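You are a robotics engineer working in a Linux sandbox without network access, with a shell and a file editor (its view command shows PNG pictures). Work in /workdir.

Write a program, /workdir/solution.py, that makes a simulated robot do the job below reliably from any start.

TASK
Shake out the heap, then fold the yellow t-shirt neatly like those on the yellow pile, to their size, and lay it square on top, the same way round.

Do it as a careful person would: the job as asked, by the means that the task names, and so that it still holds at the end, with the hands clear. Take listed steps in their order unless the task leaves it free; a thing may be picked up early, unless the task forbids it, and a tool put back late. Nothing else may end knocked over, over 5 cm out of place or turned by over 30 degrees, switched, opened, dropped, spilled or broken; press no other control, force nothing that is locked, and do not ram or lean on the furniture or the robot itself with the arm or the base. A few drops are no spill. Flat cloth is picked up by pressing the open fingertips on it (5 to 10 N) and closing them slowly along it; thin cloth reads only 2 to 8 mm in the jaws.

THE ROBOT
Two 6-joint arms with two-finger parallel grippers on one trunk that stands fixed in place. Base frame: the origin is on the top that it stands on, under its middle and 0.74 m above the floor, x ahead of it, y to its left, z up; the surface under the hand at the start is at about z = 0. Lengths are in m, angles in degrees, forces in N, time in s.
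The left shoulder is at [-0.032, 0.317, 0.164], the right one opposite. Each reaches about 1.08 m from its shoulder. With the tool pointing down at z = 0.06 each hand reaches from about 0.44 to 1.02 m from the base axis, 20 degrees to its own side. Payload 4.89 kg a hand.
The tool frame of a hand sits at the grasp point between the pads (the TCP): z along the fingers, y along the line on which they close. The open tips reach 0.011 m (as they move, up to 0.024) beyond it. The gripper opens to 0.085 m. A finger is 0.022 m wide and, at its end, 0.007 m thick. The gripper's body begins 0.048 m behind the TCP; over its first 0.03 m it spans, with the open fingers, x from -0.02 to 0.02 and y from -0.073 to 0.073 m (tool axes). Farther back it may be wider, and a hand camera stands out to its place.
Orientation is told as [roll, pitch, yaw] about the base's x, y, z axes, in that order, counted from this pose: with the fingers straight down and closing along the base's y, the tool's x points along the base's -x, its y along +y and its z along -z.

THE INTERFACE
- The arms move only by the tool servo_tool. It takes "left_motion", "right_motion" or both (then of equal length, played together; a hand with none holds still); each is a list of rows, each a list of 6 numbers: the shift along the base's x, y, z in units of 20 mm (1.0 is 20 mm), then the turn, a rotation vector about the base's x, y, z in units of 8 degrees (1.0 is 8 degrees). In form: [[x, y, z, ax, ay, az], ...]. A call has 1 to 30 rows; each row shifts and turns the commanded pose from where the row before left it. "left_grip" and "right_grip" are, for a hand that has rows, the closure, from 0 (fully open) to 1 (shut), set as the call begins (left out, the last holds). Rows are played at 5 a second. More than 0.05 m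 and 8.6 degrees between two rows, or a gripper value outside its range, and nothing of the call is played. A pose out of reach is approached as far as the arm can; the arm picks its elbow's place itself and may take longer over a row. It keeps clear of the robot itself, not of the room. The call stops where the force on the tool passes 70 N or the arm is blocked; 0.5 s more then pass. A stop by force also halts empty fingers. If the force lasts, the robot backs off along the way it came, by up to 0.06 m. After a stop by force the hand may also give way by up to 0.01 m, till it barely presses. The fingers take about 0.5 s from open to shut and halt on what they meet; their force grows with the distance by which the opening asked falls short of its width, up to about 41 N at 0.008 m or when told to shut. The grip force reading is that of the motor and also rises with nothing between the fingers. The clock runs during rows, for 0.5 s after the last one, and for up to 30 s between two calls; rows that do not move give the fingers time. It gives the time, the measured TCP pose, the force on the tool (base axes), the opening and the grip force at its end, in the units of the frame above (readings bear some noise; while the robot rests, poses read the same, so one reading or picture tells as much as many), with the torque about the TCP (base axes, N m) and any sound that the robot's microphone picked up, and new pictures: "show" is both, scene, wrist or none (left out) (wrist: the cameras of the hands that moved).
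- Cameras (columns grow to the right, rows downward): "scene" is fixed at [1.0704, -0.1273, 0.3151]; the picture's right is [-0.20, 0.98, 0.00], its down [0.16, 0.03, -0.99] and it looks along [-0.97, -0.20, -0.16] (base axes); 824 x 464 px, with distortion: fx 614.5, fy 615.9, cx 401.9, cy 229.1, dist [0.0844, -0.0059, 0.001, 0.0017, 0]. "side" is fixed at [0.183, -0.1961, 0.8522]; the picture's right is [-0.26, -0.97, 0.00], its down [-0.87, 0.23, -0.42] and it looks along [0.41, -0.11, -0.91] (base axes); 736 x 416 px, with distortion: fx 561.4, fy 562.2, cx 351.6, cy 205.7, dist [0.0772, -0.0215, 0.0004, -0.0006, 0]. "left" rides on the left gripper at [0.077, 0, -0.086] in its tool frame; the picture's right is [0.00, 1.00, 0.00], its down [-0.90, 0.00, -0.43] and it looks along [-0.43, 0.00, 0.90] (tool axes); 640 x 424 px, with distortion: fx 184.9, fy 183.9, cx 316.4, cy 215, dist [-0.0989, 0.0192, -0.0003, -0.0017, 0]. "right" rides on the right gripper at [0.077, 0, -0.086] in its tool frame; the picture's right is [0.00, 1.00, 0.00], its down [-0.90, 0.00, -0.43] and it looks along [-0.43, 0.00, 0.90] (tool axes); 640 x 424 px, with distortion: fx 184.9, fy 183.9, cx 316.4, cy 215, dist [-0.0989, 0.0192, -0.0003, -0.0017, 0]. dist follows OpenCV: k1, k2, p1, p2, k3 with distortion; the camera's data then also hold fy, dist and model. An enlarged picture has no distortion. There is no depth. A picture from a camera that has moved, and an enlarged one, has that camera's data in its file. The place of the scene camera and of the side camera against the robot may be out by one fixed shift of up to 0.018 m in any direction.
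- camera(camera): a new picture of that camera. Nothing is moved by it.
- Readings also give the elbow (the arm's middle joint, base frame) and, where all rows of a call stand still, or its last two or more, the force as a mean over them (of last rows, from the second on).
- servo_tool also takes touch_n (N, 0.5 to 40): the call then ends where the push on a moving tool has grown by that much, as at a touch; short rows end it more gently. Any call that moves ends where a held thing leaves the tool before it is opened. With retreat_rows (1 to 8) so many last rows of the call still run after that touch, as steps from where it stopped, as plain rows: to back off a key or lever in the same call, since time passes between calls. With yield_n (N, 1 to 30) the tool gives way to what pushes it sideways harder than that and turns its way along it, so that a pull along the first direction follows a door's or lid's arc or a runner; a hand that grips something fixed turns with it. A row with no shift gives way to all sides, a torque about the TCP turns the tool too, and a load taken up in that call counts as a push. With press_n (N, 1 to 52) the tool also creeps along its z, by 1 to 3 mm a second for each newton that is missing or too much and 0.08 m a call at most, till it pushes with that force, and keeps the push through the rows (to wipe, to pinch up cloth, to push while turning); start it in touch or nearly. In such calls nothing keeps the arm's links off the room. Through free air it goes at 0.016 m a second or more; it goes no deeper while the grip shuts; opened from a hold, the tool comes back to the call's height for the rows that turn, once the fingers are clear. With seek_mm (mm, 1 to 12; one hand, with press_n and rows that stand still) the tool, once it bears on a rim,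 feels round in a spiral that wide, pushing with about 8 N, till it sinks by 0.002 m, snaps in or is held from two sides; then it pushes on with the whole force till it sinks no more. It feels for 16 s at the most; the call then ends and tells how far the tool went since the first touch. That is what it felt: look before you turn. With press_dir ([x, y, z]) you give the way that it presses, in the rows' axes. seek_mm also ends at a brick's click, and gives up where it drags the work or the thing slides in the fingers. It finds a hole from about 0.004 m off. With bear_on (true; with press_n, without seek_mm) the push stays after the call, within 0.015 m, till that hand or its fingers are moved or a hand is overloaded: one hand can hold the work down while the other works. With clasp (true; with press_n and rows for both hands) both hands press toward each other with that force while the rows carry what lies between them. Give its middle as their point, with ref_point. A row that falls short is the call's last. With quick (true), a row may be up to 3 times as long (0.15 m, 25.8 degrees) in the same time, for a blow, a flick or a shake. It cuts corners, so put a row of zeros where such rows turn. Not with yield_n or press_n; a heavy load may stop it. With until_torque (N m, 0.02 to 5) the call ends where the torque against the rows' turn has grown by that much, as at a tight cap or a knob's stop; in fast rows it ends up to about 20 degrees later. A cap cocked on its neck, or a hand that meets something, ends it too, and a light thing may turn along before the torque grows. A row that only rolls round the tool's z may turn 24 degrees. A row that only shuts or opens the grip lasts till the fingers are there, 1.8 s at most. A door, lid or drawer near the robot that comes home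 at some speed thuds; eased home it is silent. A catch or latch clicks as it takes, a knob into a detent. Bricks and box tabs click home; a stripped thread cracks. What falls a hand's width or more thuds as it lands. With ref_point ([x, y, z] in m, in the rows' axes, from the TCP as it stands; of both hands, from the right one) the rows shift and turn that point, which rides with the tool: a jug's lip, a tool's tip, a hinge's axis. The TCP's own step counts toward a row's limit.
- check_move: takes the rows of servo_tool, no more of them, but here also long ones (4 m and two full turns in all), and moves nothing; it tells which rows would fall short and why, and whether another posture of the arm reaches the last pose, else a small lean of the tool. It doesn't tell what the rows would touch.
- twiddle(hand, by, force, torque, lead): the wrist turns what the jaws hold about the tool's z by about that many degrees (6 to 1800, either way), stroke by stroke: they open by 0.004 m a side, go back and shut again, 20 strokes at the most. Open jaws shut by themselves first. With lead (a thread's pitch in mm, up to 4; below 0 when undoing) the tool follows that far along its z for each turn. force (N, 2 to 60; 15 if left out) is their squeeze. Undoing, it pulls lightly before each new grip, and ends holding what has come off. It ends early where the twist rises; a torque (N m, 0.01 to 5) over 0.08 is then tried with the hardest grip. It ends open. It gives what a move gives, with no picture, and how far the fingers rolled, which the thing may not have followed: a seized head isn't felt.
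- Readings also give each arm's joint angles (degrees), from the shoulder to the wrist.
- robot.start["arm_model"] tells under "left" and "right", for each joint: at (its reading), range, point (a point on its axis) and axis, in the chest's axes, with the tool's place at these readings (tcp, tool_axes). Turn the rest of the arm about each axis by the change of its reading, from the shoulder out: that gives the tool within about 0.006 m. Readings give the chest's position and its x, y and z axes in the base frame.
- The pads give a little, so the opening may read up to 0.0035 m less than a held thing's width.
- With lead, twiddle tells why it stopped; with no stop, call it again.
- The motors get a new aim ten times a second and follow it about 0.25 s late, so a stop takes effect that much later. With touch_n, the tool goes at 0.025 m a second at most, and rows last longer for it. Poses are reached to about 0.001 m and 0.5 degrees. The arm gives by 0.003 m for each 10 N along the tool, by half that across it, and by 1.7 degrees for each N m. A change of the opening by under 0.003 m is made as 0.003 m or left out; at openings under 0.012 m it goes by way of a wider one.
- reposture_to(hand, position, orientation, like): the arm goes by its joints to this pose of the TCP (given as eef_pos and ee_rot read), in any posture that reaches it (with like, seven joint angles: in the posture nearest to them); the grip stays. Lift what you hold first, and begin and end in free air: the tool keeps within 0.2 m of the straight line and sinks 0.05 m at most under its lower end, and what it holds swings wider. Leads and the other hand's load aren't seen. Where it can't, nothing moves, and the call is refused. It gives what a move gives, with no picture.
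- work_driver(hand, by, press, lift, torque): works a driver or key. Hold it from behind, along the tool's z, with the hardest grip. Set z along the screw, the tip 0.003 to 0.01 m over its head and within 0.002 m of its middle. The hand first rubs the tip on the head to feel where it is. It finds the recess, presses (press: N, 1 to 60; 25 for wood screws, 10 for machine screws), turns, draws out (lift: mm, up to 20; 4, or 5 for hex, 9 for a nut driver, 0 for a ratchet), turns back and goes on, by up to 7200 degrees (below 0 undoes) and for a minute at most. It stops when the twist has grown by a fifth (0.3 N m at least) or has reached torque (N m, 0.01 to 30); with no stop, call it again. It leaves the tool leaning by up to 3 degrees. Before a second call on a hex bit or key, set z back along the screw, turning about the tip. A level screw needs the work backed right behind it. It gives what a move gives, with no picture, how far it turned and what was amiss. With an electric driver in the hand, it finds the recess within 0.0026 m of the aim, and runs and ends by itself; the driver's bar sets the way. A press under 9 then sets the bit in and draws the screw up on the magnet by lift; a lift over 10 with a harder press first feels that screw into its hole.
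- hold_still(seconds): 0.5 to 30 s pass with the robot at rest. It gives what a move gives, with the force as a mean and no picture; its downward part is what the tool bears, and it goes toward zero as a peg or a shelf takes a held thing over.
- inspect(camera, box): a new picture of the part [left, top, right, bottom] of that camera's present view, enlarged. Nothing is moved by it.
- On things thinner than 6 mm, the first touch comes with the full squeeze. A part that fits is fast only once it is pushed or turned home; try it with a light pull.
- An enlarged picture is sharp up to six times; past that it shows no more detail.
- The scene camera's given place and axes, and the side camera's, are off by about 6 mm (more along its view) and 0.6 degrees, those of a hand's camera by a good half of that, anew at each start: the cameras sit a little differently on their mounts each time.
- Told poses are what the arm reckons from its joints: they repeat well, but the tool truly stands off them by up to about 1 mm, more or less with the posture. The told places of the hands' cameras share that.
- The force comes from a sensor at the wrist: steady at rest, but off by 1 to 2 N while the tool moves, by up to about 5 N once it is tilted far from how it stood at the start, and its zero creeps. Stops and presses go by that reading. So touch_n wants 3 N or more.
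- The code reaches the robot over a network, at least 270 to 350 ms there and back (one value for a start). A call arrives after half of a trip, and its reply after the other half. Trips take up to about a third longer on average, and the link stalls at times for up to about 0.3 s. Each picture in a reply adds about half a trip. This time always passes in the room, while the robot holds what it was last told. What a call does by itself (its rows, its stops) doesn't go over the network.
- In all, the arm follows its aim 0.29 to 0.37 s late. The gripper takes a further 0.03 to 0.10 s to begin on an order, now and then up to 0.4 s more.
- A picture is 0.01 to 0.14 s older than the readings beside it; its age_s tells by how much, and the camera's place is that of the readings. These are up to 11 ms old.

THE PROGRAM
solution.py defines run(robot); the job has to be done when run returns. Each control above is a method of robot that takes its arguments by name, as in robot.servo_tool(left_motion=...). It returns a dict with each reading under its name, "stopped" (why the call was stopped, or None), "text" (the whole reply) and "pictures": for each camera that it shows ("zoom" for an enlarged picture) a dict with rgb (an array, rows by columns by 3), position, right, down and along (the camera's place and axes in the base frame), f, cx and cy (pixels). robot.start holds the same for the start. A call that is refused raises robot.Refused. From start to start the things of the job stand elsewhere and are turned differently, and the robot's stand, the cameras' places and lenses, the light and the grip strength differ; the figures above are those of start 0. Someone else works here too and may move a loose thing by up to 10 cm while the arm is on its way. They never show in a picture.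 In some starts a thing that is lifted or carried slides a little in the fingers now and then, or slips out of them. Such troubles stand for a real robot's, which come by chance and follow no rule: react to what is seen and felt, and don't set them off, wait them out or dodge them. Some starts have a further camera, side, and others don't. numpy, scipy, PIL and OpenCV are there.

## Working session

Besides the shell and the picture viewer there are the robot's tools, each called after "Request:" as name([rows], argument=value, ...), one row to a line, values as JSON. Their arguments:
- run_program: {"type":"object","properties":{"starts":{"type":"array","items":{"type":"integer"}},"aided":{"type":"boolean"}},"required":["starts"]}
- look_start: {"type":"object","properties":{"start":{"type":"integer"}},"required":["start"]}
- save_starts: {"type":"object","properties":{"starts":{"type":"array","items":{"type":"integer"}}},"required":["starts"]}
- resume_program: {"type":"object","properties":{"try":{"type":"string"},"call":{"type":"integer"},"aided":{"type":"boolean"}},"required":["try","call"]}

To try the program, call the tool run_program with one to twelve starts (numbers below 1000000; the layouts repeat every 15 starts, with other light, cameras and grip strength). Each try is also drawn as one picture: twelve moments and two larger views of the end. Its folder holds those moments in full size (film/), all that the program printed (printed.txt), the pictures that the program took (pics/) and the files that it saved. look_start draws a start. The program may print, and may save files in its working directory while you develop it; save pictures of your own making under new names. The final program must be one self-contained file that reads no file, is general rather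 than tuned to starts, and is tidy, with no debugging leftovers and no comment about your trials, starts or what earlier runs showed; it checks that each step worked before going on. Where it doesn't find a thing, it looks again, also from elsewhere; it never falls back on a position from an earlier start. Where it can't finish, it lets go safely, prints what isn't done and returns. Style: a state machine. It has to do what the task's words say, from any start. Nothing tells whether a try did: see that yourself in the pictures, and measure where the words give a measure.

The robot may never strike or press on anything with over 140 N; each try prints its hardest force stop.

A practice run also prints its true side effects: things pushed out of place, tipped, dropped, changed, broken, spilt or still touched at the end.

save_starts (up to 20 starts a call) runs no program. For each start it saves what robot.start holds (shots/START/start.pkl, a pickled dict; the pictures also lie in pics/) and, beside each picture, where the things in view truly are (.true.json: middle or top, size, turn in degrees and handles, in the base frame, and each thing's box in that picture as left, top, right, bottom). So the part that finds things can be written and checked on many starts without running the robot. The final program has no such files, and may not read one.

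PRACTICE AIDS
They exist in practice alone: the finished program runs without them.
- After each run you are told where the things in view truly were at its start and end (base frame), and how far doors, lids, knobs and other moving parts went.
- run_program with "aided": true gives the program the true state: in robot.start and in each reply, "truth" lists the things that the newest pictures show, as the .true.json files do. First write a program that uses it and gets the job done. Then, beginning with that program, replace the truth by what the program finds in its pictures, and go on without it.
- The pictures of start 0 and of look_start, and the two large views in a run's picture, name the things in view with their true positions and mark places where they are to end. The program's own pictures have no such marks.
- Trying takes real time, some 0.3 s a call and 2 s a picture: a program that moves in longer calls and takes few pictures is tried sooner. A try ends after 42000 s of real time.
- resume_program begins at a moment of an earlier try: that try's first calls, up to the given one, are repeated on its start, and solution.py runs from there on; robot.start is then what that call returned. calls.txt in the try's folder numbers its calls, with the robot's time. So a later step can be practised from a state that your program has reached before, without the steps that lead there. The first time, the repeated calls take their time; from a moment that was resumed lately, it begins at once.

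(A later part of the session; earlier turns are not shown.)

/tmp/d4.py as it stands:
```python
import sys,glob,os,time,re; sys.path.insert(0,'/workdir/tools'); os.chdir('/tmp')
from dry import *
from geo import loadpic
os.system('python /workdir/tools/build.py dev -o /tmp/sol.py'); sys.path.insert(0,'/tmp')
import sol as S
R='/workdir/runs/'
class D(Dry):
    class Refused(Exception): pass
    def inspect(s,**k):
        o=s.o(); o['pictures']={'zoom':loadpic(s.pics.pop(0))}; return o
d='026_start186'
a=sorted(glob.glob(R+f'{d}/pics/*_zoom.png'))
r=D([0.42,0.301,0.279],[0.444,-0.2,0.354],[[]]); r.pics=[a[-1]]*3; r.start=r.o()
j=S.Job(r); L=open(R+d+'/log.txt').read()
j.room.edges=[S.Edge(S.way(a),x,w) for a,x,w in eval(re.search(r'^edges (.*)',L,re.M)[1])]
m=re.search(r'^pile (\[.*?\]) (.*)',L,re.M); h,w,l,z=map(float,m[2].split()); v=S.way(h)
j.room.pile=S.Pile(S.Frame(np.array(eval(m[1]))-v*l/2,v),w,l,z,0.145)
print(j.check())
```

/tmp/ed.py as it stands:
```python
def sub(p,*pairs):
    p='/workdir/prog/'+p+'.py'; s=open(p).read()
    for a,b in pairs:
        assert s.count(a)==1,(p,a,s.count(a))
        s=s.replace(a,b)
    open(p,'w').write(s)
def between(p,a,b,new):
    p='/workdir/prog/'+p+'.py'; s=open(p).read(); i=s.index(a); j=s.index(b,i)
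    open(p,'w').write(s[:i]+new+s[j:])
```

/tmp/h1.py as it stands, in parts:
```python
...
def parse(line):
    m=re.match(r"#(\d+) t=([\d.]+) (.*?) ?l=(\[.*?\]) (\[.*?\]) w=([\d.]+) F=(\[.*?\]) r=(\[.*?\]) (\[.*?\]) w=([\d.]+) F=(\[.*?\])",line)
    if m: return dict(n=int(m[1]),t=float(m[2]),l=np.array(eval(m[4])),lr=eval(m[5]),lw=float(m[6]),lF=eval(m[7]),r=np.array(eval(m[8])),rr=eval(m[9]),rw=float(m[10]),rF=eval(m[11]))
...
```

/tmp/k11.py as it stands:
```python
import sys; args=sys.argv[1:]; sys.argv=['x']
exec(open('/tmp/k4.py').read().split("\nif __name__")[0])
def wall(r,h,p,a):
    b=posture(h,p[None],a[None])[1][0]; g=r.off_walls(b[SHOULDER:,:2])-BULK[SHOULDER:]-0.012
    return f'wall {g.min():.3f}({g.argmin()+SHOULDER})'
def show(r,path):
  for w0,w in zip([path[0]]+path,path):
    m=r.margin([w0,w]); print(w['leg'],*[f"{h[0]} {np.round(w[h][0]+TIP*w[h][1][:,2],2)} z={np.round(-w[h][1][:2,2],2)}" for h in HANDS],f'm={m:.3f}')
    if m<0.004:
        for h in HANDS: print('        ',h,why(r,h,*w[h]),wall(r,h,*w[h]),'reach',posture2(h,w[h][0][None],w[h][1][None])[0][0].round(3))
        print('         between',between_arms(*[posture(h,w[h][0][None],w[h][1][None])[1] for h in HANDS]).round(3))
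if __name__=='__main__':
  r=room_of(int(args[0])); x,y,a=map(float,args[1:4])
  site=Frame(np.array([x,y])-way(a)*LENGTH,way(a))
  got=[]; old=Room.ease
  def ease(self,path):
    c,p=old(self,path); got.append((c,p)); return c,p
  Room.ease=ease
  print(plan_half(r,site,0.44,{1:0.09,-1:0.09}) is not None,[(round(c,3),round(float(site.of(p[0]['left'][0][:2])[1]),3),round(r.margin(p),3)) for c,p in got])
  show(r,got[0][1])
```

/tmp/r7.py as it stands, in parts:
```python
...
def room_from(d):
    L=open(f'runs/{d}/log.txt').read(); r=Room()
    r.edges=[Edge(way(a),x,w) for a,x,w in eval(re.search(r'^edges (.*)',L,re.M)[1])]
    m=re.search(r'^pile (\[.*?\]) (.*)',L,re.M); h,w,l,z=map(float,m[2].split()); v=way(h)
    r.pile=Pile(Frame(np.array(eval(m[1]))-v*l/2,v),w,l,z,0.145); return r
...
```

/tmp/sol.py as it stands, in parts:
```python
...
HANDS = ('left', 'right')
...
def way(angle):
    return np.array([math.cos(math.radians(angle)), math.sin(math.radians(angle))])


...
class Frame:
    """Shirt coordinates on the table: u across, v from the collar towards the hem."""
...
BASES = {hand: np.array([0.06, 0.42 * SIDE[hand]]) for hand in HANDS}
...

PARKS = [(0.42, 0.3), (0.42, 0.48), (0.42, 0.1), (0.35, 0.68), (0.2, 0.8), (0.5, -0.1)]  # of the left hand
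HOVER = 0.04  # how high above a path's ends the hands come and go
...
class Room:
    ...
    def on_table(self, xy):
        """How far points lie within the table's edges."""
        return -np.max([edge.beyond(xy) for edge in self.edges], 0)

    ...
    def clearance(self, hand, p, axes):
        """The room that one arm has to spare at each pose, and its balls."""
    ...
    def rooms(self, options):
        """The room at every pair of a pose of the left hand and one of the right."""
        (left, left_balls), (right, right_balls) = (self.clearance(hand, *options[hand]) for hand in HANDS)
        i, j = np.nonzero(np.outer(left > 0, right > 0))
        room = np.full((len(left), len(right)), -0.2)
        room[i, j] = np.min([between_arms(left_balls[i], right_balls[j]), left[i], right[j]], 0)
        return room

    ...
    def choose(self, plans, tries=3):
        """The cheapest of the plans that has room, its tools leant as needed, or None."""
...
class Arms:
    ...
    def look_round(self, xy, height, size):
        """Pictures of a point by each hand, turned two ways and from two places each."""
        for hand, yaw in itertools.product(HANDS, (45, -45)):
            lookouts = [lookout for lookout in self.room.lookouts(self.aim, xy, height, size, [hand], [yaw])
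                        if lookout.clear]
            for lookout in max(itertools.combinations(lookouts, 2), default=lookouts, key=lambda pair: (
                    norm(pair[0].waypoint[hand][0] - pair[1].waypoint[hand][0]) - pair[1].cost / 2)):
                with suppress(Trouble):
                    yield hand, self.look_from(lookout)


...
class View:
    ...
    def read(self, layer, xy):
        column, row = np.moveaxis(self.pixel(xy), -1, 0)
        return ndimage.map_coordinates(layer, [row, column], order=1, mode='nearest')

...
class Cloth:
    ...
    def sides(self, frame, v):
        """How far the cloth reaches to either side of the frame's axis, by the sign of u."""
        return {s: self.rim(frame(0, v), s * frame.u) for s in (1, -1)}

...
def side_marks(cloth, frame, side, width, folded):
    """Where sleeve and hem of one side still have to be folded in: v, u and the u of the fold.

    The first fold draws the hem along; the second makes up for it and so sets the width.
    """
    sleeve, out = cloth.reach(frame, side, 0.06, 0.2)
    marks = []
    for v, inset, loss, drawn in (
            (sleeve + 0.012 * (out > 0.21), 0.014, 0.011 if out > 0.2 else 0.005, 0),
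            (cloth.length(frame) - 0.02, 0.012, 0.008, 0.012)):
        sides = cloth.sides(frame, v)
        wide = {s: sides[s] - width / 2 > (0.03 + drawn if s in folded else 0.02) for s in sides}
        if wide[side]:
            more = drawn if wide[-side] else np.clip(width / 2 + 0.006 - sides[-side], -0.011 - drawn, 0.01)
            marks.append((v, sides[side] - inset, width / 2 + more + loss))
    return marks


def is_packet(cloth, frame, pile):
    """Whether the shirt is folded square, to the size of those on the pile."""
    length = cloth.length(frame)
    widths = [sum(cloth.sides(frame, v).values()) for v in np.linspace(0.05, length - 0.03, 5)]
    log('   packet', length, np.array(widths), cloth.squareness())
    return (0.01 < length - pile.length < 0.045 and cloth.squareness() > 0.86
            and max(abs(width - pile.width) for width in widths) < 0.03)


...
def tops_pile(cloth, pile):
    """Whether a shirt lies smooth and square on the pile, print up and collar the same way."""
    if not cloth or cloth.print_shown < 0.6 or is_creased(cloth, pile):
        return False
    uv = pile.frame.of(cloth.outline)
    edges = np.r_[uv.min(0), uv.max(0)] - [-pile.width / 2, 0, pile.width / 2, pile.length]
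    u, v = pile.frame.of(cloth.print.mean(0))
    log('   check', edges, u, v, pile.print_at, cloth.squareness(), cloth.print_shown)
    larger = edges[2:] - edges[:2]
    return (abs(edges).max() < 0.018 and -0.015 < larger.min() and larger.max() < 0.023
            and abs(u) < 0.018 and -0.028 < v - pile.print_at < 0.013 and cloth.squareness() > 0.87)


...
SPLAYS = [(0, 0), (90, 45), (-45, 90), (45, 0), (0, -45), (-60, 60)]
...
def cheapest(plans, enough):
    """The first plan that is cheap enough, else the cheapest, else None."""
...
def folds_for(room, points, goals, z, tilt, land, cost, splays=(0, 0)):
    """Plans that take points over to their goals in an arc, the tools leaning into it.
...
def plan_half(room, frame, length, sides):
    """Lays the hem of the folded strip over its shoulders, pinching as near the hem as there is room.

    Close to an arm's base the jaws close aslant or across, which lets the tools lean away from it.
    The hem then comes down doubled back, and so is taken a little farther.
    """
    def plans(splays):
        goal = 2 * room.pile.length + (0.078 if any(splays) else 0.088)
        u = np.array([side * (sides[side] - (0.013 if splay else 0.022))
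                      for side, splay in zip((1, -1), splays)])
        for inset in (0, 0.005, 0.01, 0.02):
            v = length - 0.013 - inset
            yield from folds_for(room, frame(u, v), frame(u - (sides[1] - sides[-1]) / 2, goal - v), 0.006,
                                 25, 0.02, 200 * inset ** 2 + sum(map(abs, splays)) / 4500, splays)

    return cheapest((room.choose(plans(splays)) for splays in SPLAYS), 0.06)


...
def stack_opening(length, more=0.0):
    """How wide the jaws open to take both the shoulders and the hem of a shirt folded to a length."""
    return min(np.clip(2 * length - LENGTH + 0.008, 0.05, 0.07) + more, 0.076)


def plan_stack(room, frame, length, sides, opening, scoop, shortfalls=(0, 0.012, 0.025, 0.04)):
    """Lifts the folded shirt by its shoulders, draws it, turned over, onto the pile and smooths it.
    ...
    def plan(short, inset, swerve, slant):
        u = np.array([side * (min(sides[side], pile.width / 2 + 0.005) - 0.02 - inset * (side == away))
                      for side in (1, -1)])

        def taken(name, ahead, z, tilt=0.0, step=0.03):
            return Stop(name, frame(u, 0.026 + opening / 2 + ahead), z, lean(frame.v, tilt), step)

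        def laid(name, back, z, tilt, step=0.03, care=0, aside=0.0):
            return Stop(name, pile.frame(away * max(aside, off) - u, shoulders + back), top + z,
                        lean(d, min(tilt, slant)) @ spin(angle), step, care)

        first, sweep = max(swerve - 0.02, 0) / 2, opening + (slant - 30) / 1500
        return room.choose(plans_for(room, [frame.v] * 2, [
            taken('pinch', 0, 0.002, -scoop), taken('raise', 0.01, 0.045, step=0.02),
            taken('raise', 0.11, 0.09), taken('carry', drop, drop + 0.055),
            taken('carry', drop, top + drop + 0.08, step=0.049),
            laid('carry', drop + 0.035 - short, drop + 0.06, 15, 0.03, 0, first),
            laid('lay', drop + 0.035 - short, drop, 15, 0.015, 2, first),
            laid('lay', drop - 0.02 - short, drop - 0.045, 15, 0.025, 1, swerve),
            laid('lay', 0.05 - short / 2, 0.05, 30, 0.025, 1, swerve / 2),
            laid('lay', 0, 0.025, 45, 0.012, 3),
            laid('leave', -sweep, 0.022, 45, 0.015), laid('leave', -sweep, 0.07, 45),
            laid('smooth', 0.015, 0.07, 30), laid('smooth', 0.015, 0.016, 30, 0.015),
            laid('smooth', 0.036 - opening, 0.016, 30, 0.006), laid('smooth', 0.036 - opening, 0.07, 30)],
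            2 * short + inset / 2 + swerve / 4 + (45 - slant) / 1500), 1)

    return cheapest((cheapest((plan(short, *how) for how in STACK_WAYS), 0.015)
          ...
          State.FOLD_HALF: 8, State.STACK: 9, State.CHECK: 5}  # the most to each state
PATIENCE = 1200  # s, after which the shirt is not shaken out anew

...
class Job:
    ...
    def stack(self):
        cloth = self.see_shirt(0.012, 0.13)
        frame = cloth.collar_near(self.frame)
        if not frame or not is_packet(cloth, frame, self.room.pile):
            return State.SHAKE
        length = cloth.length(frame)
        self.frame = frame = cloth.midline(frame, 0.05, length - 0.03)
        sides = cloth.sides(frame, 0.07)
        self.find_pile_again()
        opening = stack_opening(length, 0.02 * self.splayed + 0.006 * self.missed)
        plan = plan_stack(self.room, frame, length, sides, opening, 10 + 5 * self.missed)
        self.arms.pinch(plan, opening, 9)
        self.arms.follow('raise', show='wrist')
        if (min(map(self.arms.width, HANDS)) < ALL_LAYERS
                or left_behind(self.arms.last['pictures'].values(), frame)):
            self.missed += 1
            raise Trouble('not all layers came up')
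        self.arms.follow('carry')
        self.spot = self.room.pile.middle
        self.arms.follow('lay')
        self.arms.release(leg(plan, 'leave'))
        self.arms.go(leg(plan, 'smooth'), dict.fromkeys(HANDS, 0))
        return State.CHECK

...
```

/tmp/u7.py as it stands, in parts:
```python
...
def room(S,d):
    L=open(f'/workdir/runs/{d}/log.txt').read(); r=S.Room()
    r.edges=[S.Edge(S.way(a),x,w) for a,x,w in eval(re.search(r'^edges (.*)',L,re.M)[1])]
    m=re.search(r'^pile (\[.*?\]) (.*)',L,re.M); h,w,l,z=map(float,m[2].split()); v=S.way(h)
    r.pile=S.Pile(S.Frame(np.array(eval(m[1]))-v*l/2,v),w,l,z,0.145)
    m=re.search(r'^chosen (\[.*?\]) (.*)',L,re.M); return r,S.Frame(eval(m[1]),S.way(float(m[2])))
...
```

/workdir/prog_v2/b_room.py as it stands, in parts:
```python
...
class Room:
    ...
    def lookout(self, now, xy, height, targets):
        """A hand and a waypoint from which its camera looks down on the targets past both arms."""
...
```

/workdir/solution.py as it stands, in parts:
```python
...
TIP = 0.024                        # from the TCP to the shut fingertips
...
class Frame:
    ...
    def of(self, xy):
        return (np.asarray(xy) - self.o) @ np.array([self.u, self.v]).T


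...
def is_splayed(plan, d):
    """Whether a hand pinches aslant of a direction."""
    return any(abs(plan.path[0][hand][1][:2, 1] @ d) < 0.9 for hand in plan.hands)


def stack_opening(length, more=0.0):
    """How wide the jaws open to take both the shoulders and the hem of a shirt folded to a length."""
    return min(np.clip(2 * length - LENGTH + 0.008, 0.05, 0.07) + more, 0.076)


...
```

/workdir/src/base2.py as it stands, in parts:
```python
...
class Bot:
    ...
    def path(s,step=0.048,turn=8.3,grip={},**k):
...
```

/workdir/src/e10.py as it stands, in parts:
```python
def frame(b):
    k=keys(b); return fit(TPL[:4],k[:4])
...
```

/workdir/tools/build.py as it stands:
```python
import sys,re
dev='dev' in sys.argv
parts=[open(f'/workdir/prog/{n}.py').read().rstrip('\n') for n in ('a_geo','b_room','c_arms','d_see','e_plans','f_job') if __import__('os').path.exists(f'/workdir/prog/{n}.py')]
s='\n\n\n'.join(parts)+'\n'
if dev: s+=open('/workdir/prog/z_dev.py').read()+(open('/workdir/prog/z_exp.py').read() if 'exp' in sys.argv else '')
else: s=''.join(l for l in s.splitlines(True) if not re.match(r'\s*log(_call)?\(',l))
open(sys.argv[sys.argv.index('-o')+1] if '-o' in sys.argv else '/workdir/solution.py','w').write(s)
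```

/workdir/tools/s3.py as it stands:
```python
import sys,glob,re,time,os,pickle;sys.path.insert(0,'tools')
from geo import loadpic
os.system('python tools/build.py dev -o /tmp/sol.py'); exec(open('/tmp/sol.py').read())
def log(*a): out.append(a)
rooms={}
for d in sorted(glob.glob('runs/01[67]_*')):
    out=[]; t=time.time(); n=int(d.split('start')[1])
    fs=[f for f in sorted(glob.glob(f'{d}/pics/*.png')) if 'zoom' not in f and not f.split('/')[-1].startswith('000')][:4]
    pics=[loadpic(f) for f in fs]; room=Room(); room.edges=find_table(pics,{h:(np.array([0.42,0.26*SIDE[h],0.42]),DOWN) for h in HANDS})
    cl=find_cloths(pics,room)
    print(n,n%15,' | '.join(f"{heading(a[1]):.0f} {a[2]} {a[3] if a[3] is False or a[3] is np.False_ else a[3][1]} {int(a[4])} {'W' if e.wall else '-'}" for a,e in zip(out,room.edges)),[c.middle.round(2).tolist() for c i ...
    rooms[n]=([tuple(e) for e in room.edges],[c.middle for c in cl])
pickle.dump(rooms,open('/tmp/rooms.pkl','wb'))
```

View /workdir/runs/029_start315/film.png

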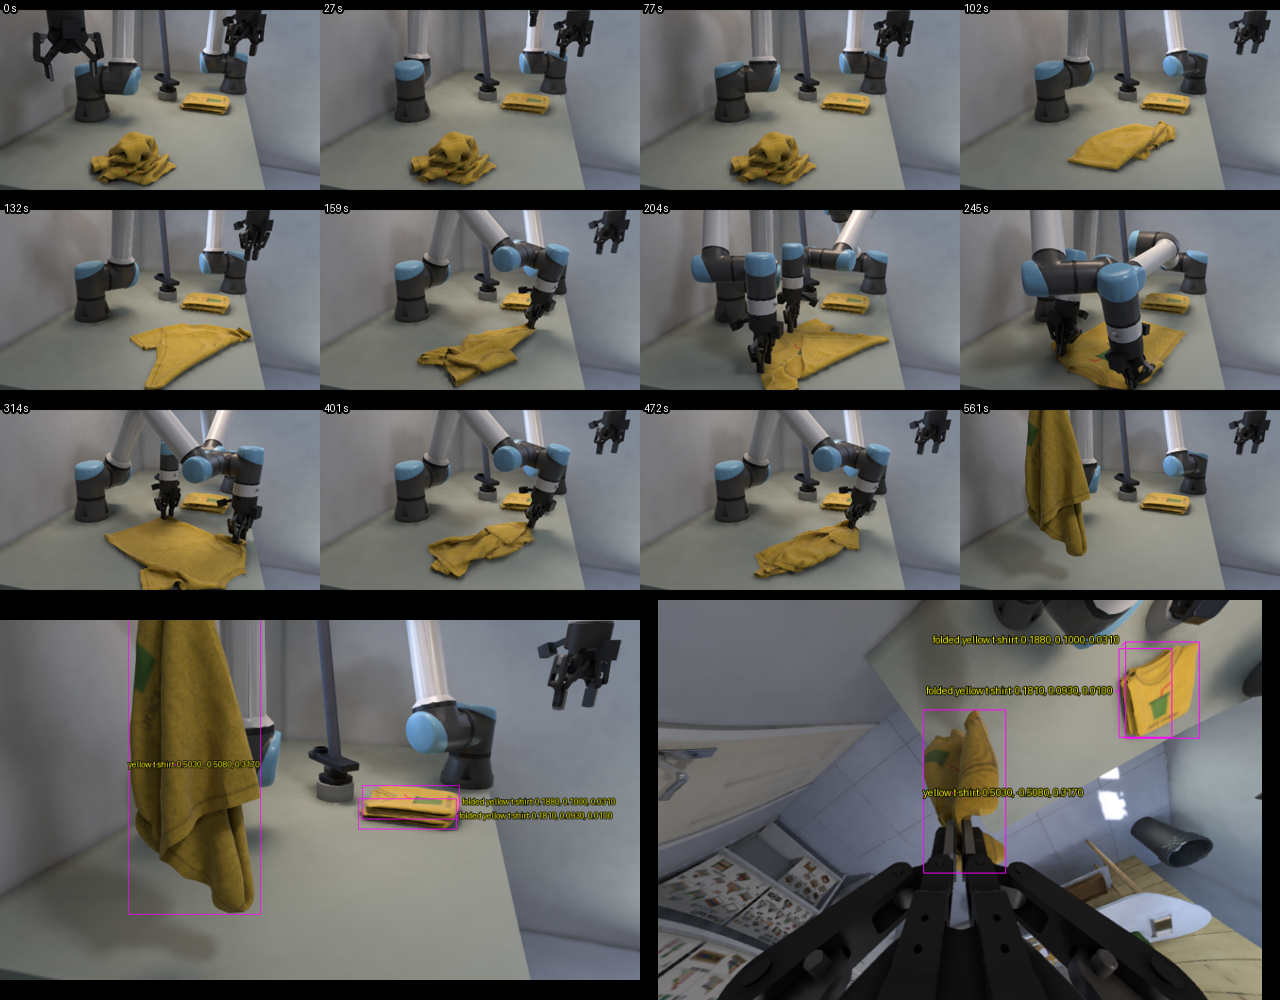

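```bash
cd /workdir; python tools/build.py dev -o /tmp/sol.py; cat /tmp/r7.py | head -30; cat > /tmp/v2.py <<'E'
import sys,time,os; A2=sys.argv[1:]; sys.argv=['x']
exec(open('/tmp/r7.py').read().split("\nif __name__")[0])
log=lambda *a:None
d='029_start315'; r=room_from(d); r.pile=r.pile._replace(height=0.034)
half=r.pile.width/2
SPLAYS[:]=[(0,0)]
for h in map(float,A2):
  for ox in (0.66,0.69,0.72,0.75):
    for oy in (-0.18,-0.22,-0.26,-0.30):
        f=Frame((ox,oy),way(h))
        on=r.on_table(f(np.array([.095,-.095,.095,-.095,.05,-.05]),np.array([.025,.025,.44,.44,0,0]))).min()
        if on<0.01: continue
        p=plan_half(r,f,0.438,{1:half,-1:half})
        s=p and plan_stack(r,f,0.243,{1:half,-1:half},0.066,10,(0,))
        print(h,ox,oy,f'on {on:.3f} hem-base {norm(f(-0.07,0.425)-BASES["right"]):.3f}',p and round(p.cost,3),s and round(s.cost,3),flush=True)
E
(timeout 500 python /tmp/v2.py -168 172 > /tmp/v2a.txt 2>&1 &) ; timeout 500 python /tmp/v2.py -178 -158 > /tmp/v2b.txt 2>&1; sleep 5; cat /tmp/v2a.txt /tmp/v2b.txt
```

```text
import sys,re,glob,time; ARGS=sys.argv[1:]; sys.argv=['x']
exec(open('/tmp/k11.py').read().split("\nif __name__")[0])
def room_from(d):
    L=open(f'runs/{d}/log.txt').read(); r=Room()
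    r.edges=[Edge(way(a),x,w) for a,x,w in eval(re.search(r'^edges (.*)',L,re.M)[1])]
    m=re.search(r'^pile (\[.*?\]) (.*)',L,re.M); h,w,l,z=map(float,m[2].split()); v=way(h)
    r.pile=Pile(Frame(np.array(eval(m[1]))-v*l/2,v),w,l,z,0.145); return r
if __name__=='__main__':
  for d in ARGS:
    t=time.time(); print('\n',d,end=''); r=room_from(d)
    if r.pile.height>0.036 or r.pile.height<0.032: r.pile=r.pile._replace(height=0.034)
    try: s=choose_site(r); p=None; print('\n  ->',s.o.round(3),round(heading(s.v)),f'{time.time()-t:.1f}s stroke',p and (p.hands,round(p.cost,3)))
    except Trouble as e: print(e,f'{time.time()-t:.1f}s')
-168.0 0.66 -0.18 on 0.031 hem-base 0.216 None None
-168.0 0.66 -0.22 on 0.059 hem-base 0.203 0.302 0.026
-168.0 0.66 -0.26 on 0.076 hem-base 0.199 None None
-168.0 0.66 -0.3 on 0.048 hem-base 0.202 None None
-168.0 0.69 -0.22 on 0.039 hem-base 0.233 0.127 0.026
-168.0 0.69 -0.26 on 0.054 hem-base 0.229 None None
-168.0 0.69 -0.3 on 0.026 hem-base 0.232 None None
-168.0 0.72 -0.22 on 0.018 hem-base 0.262 0.072 0.026
-168.0 0.72 -0.26 on 0.033 hem-base 0.259 0.243 0.026
-168.0 0.75 -0.26 on 0.011 hem-base 0.289 0.034 0.035
172.0 0.66 -0.22 on 0.030 hem-base 0.254 0.085 0.026
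172.0 0.66 -0.26 on 0.058 hem-base 0.226 0.211 0.026
-178.0 0.66 -0.18 on 0.015 hem-base 0.236 0.16 0.026
-178.0 0.66 -0.22 on 0.044 hem-base 0.212 None None
-178.0 0.66 -0.26 on 0.073 hem-base 0.193 None None
-178.0 0.66 -0.3 on 0.062 hem-base 0.181 None None
-178.0 0.69 -0.22 on 0.023 hem-base 0.238 None None
-178.0 0.69 -0.26 on 0.052 hem-base 0.221 None None
-178.0 0.69 -0.3 on 0.040 hem-base 0.211 None None
-178.0 0.72 -0.26 on 0.031 hem-base 0.249 0.114 0.026
-178.0 0.72 -0.3 on 0.019 hem-base 0.240 0.085 0.036
-178.0 0.75 -0.26 on 0.010 hem-base 0.278 0.042 0.035
-158.0 0.66 -0.18 on 0.043 hem-base 0.233 None None
-158.0 0.66 -0.22 on 0.071 hem-base 0.233 None None
-158.0 0.66 -0.26 on 0.064 hem-base 0.241 None None
-158.0 0.66 -0.3 on 0.036 hem-base 0.254 None None
-158.0 0.69 -0.18 on 0.022 hem-base 0.263 None None
-158.0 0.69 -0.22 on 0.051 hem-base 0.263 None None
-158.0 0.69 -0.26 on 0.042 hem-base 0.270 None None
-158.0 0.69 -0.3 on 0.015 hem-base 0.282 None None
-158.0 0.72 -0.22 on 0.030 hem-base 0.293 0.094 0.026
-158.0 0.72 -0.26 on 0.021 hem-base 0.299 0.146 0.027
```

```bash
cd /workdir; grep -B6 -A3 'TROUBLE' runs/029_start300/log.txt | cut -c1-330; cat prog/z_exp.py
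```

```text
#41 t=126.6  l=[0.469,0.015,0.028] [0,0,20] w=0.0409 F=[-1,-2,13] r=[0.565,-0.248,0.026] [0,0,21] w=0.0403 F=[-1,-1,7]
#42 t=132.6  l=[0.469,0.015,0.031] [0,0,20] w=0.0052 F=[0,-2,7] r=[0.566,-0.248,0.028] [0,0,21] w=0.0049 F=[-1,1,6]
#43 t=138.0  l=[0.505,-0.196,0.474] [0,-15,-69] w=0.0049 F=[-1,0,-1] r=[0.28,-0.295,0.465] [-46,14,-75] w=0.0043 F=[2,1,-1]
#44 t=140.2  l=[0.532,-0.184,0.474] [0,-15,-69] w=0.0052 F=[-3,0,-1] r=[0.254,-0.306,0.465] [-46,14,-75] w=0.0043 F=[4,2,-1]
#45 t=141.6  l=[0.544,-0.217,0.474] [0,-15,-69] w=0.0052 F=[-3,0,0] r=[0.271,-0.353,0.465] [-46,14,-75] w=0.0043 F=[3,2,-1]
   TEXT ['left hand out of reach, approached as far as the arm can: row 1 (row 1: joint 3 at its end (1 is at the shoulder); short by 0.015 m and 0.0 degrees)']
!! TROUBLE Trouble('the left arm fell short')
#46 t=147.5  l=[0.468,0.017,0.039] [0,0,20] w=0.0049 F=[0,0,1] r=[0.565,-0.248,0.039] [0,0,20] w=0.0041 F=[0,0,2]
#47 t=149.5  l=[0.469,0.017,0.099] [0,0,20] w=0.0316 F=[0,0,0] r=[0.564,-0.248,0.099] [0,0,21] w=0.0319 F=[0,0,0]
== FLATTEN 149.5


def run(robot):
    import pickle
    job = Job(Spy(robot))
    job.visits[State.SURVEY] = 1
    job.survey()
    arms, room = job.arms, job.room
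    log('offsets', arms.offsets)
    for hand in HANDS:
        for yaw in (0, 45):
            lo = room.lookouts(arms.aim, room.pile.middle, 0.54, 0.13, [hand], [yaw])
            if lo:
                p = read_pile(View(arms.look_from(lo[0]), room.pile.middle, room.pile.height, 0.3).cloth_near(room.pile.middle))
                log('again', hand, yaw, p and (p.middle.round(4), round(p.width, 4), round(p.length, 4), round(heading(p.frame.v), 1)))
    plan = plan_stack(room, job.site, 0.238, {1: 0.09, -1: 0.09}, 10)
    log('stack', plan.cost, room.margin(plan.path))
    path = [w for w in plan.path if w['leg'] != 'pinch' and w['leg'] != 'raise']
    arms.travel(poses_of(path[0]), dict.fromkeys(HANDS, 0))
    rng = np.random.default_rng(1)
    data = []
    try:
        for w in path[1:]:
            arms.go([w])
            log('   at', w['leg'], room.margin([w]))
            if w['leg'] in ('lay', 'leave'):
                for i in range(14):
                    hand = HANDS[i % 2]
                    row = np.r_[rng.uniform(-0.04, 0.04, 2), rng.uniform(0, 0.03), rng.uniform(-25, 25, 2), rng.uniform(-8, 8)] / 30
                    o = robot.check_move(**{hand + '_motion': [(row / ROW).tolist()] * 30})
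                    data.append((dict(arms.aim), hand, row, o['text']))
        log('keys', list(o))
    except Trouble as e:
        log('!! TROUBLE', repr(e))
    pickle.dump(data, open('cal.pkl', 'wb'))
    job.stand_clear()
```

```bash
cd /workdir; cat > /tmp/e30.py <<'E'
exec(open('/tmp/ed.py').read())
between('e_plans','    Close to an arm\'s base the jaws close aslant','    return cheapest((room.choose(plans(splays))','''    Close to an arm's base the jaws close aslant or across, which lets the tools lean away from it.
    A corner held that way comes down doubled back, and so is not taken quite as far.
    """
    def plans(splays):
        goal = 2 * room.pile.length + 0.088 + 0.014 * (np.array(splays) / 90) ** 2
        u = np.array([side * (sides[side] - (0.013 if splay else 0.022))
                      for side, splay in zip((1, -1), splays)])
        for inset in (0, 0.005, 0.01, 0.02):
            v, cost = length - 0.013 - inset, 200 * inset ** 2 + sum(map(abs, splays)) / 4500
            yield from folds_for(room, frame(u, v), frame(u - (sides[1] - sides[-1]) / 2, goal - v),
                                 0.006, 25, 0.02, cost, splays)

''')
sub('e_plans',('0.05, 0.07) + more, 0.076)','0.05, 0.07) + more, 0.08)'),
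("""            laid('smooth', 0.036 - opening, 0.016, 30, 0.006), laid('smooth', 0.036 - opening, 0.07, 30)],
""","""            laid('smooth', 0.036 - opening, 0.016, 30, 0.006),
            laid('smooth', 0.036 - opening, 0.07, 30)],
"""))
sub('f_job',('PATIENCE = 1200','PATIENCE = 700'),('0.02 * self.splayed','0.027 * self.splayed'))
sub('d_see',('return (0.01 < length - pile.length','return (0.003 < length - pile.length'),('larger.max() < 0.023','larger.max() < 0.027'),
("""            more = drawn if wide[-side] else np.clip(width / 2 + 0.006 - sides[-side], -0.011 - drawn, 0.01)
""","""            lacking = width / 2 + 0.006 - sides[-side]
            more = drawn if wide[-side] else np.clip(lacking, -0.011 - drawn, 0.01)
"""))
sub('c_arms',("""            lookouts = [lookout for lookout in self.room.lookouts(self.aim, xy, height, size, [hand], [yaw])
                        if lookout.clear]
""","""            lookouts = self.room.lookouts(self.aim, xy, height, size, [hand], [yaw])
            lookouts = [lookout for lookout in lookouts if lookout.clear]
"""))
sub('b_room',("PARKS = [(0.42, 0.3), (0.42, 0.48), (0.42, 0.1), (0.35, 0.68), (0.2, 0.8), (0.5, -0.1)]  # of the left hand",
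"# Where the left hand may wait; the right one waits opposite.\nPARKS = [(0.42, 0.3), (0.42, 0.48), (0.42, 0.1), (0.35, 0.68), (0.2, 0.8), (0.5, -0.1)]"),
("""        (left, left_balls), (right, right_balls) = (self.clearance(hand, *options[hand]) for hand in HANDS)
""","""        left, left_balls = self.clearance('left', *options['left'])
        right, right_balls = self.clearance('right', *options['right'])
"""))
E
python /tmp/e30.py; python tools/build.py dev -o /tmp/sol.py; python tools/build.py; awk 'length>105' solution.py
(timeout 400 python /tmp/s3.py 029_start315 1 > /tmp/a.txt 2>&1 &); timeout 400 python /tmp/s3.py 029_start314 1; sleep 20; echo; cat /tmp/a.txt; python /tmp/d4.py
```

```text
--- round 0
spread 0.002 0.016 ('right', 'left')
hem 0.0 0.037 ('right', 'left')
shoulders up 0.002 0.0141 ('right', 'left')
shoulders down 0.002 0.0141 ('right', 'left')
side 1 0.0 0.0211 ('left', 'right')
side -1 0.0 0.0196 ('left', 'right')
half 0.004 0.0118 ('right', 'left')
stack 0.024 0.007 ('right', 'left')
   look right True [-0.089  0.067] other [ 0.5  -0.1   0.28]
   look right True [0.089 0.284] other [ 0.5  -0.1   0.28]
   look right True [-0.     0.176] other [ 0.5  -0.1   0.28]
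repick 0.007 0.0079 ('left',)

--- round 0
spread 0.006 0.0115 ('left', 'right')
hem 0.007 0.0109 ('left', 'right')
   hem 0.009 ['detour 1 0.0s']
   look 0.009 ['detour 1 0.0s']
shoulders up 0.016 0.0102 ('left', 'right')
   shoulders up 0.005 ['detour 1 0.0s']
shoulders down 0.006 0.0128 ('left', 'right')
side 1 0.002 0.0162 ('right', 'left')
side -1 0.047 0.02 ('right', 'left')
half 0.111 0.0133 ('left', 'right')
   half 0.005 ['detour 1 0.0s']
stack 0.026 0.0123 ('left', 'right')
   look left True [-0.136 -0.05 ] other [ 0.42 -0.1   0.28]
   look left True [0.046 0.173] other [ 0.42 -0.1   0.28]
   look left True [-0.045  0.061] other [ 0.42 -0.1   0.28]
repick 0.007 0.0086 ('right',)
   repick 0.009 ['detour 4 0.0s']
State.DONE
```

```bash
cd /workdir; python - <<'E'
import ast,builtins,re
src=open('solution.py').read(); t=ast.parse(src)
defined=set(dir(builtins)); loads=[]
for n in ast.walk(t):
    if isinstance(n,(ast.FunctionDef,ast.ClassDef)): defined.add(n.name)
    elif isinstance(n,ast.arg): defined.add(n.arg)
    elif isinstance(n,ast.alias): defined.add((n.asname or n.name).split('.')[0])
    elif isinstance(n,ast.ExceptHandler) and n.name: defined.add(n.name)
    elif isinstance(n,ast.Name): (loads.append(n.id) if isinstance(n.ctx,ast.Load) else defined.add(n.id))
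print('undefined',set(loads)-defined)
words=re.findall(r'\w+',src)
from collections import Counter; c=Counter(words)
print('used once',[d for d in defined-set(dir(builtins)) if c[d]==1])
# locals that are assigned and never read
for f in ast.walk(t):
    if isinstance(f,ast.FunctionDef):
        st={n.id for n in ast.walk(f) if isinstance(n,ast.Name) and isinstance(n.ctx,ast.Store)}
        ld={n.id for n in ast.walk(f) if isinstance(n,ast.Name) and isinstance(n.ctx,ast.Load)}
        if st-ld-{'_'}: print('unused',f.name,st-ld-{'_'})
print([l for l in src.splitlines() if re.search(r'\bopen\(|truth|\blog_call|[^.]\blog\(|layout|trial',l)])
E
```

```text
undefined set()
used once ['__call__']
[]
```

```bash
cd /workdir; cat > /tmp/v3.py <<'E'
import sys,time,os; sys.argv=['x']
exec(open('/tmp/r7.py').read().split("\nif __name__")[0])
log=lambda *a:None
for d in ('029_start315','029_start300'):
    r=room_from(d); r.pile=r.pile._replace(height=0.034); half=r.pile.width/2
    m=re.search(r'^chosen (\[.*?\]) (.*)',open(f'runs/{d}/log.txt').read(),re.M); f=Frame(eval(m[1]),way(float(m[2])))
    p=plan_half(r,f,0.435,{1:half,-1:half}); print(d,'half',round(p.cost,3),is_splayed(p,f.v),[f.of((p.path[-1][h][0]+TIP*p.path[-1][h][1][:,2])[:2]).round(3) for h in p.hands])
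    for miss in (0,1):
        o=stack_opening(0.232,0.027+0.006*miss); s=plan_stack(r,f,0.232,{1:half,-1:half},o,10+5*miss); print('  stack',o,s and round(s.cost,3))
E
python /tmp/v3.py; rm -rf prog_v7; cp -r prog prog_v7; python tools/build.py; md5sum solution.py
```

```text
029_start315 half 0.077 True [array([0.078, 0.12 ]), array([-0.078,  0.131])]
  stack 0.077 0.025
  stack 0.08 0.025
029_start300 half 0.101 True [array([0.079, 0.126]), array([-0.079,  0.136])]
  stack 0.077 0.025
  stack 0.08 0.025
8e0167148da7007653dae8003672b587  solution.py
```

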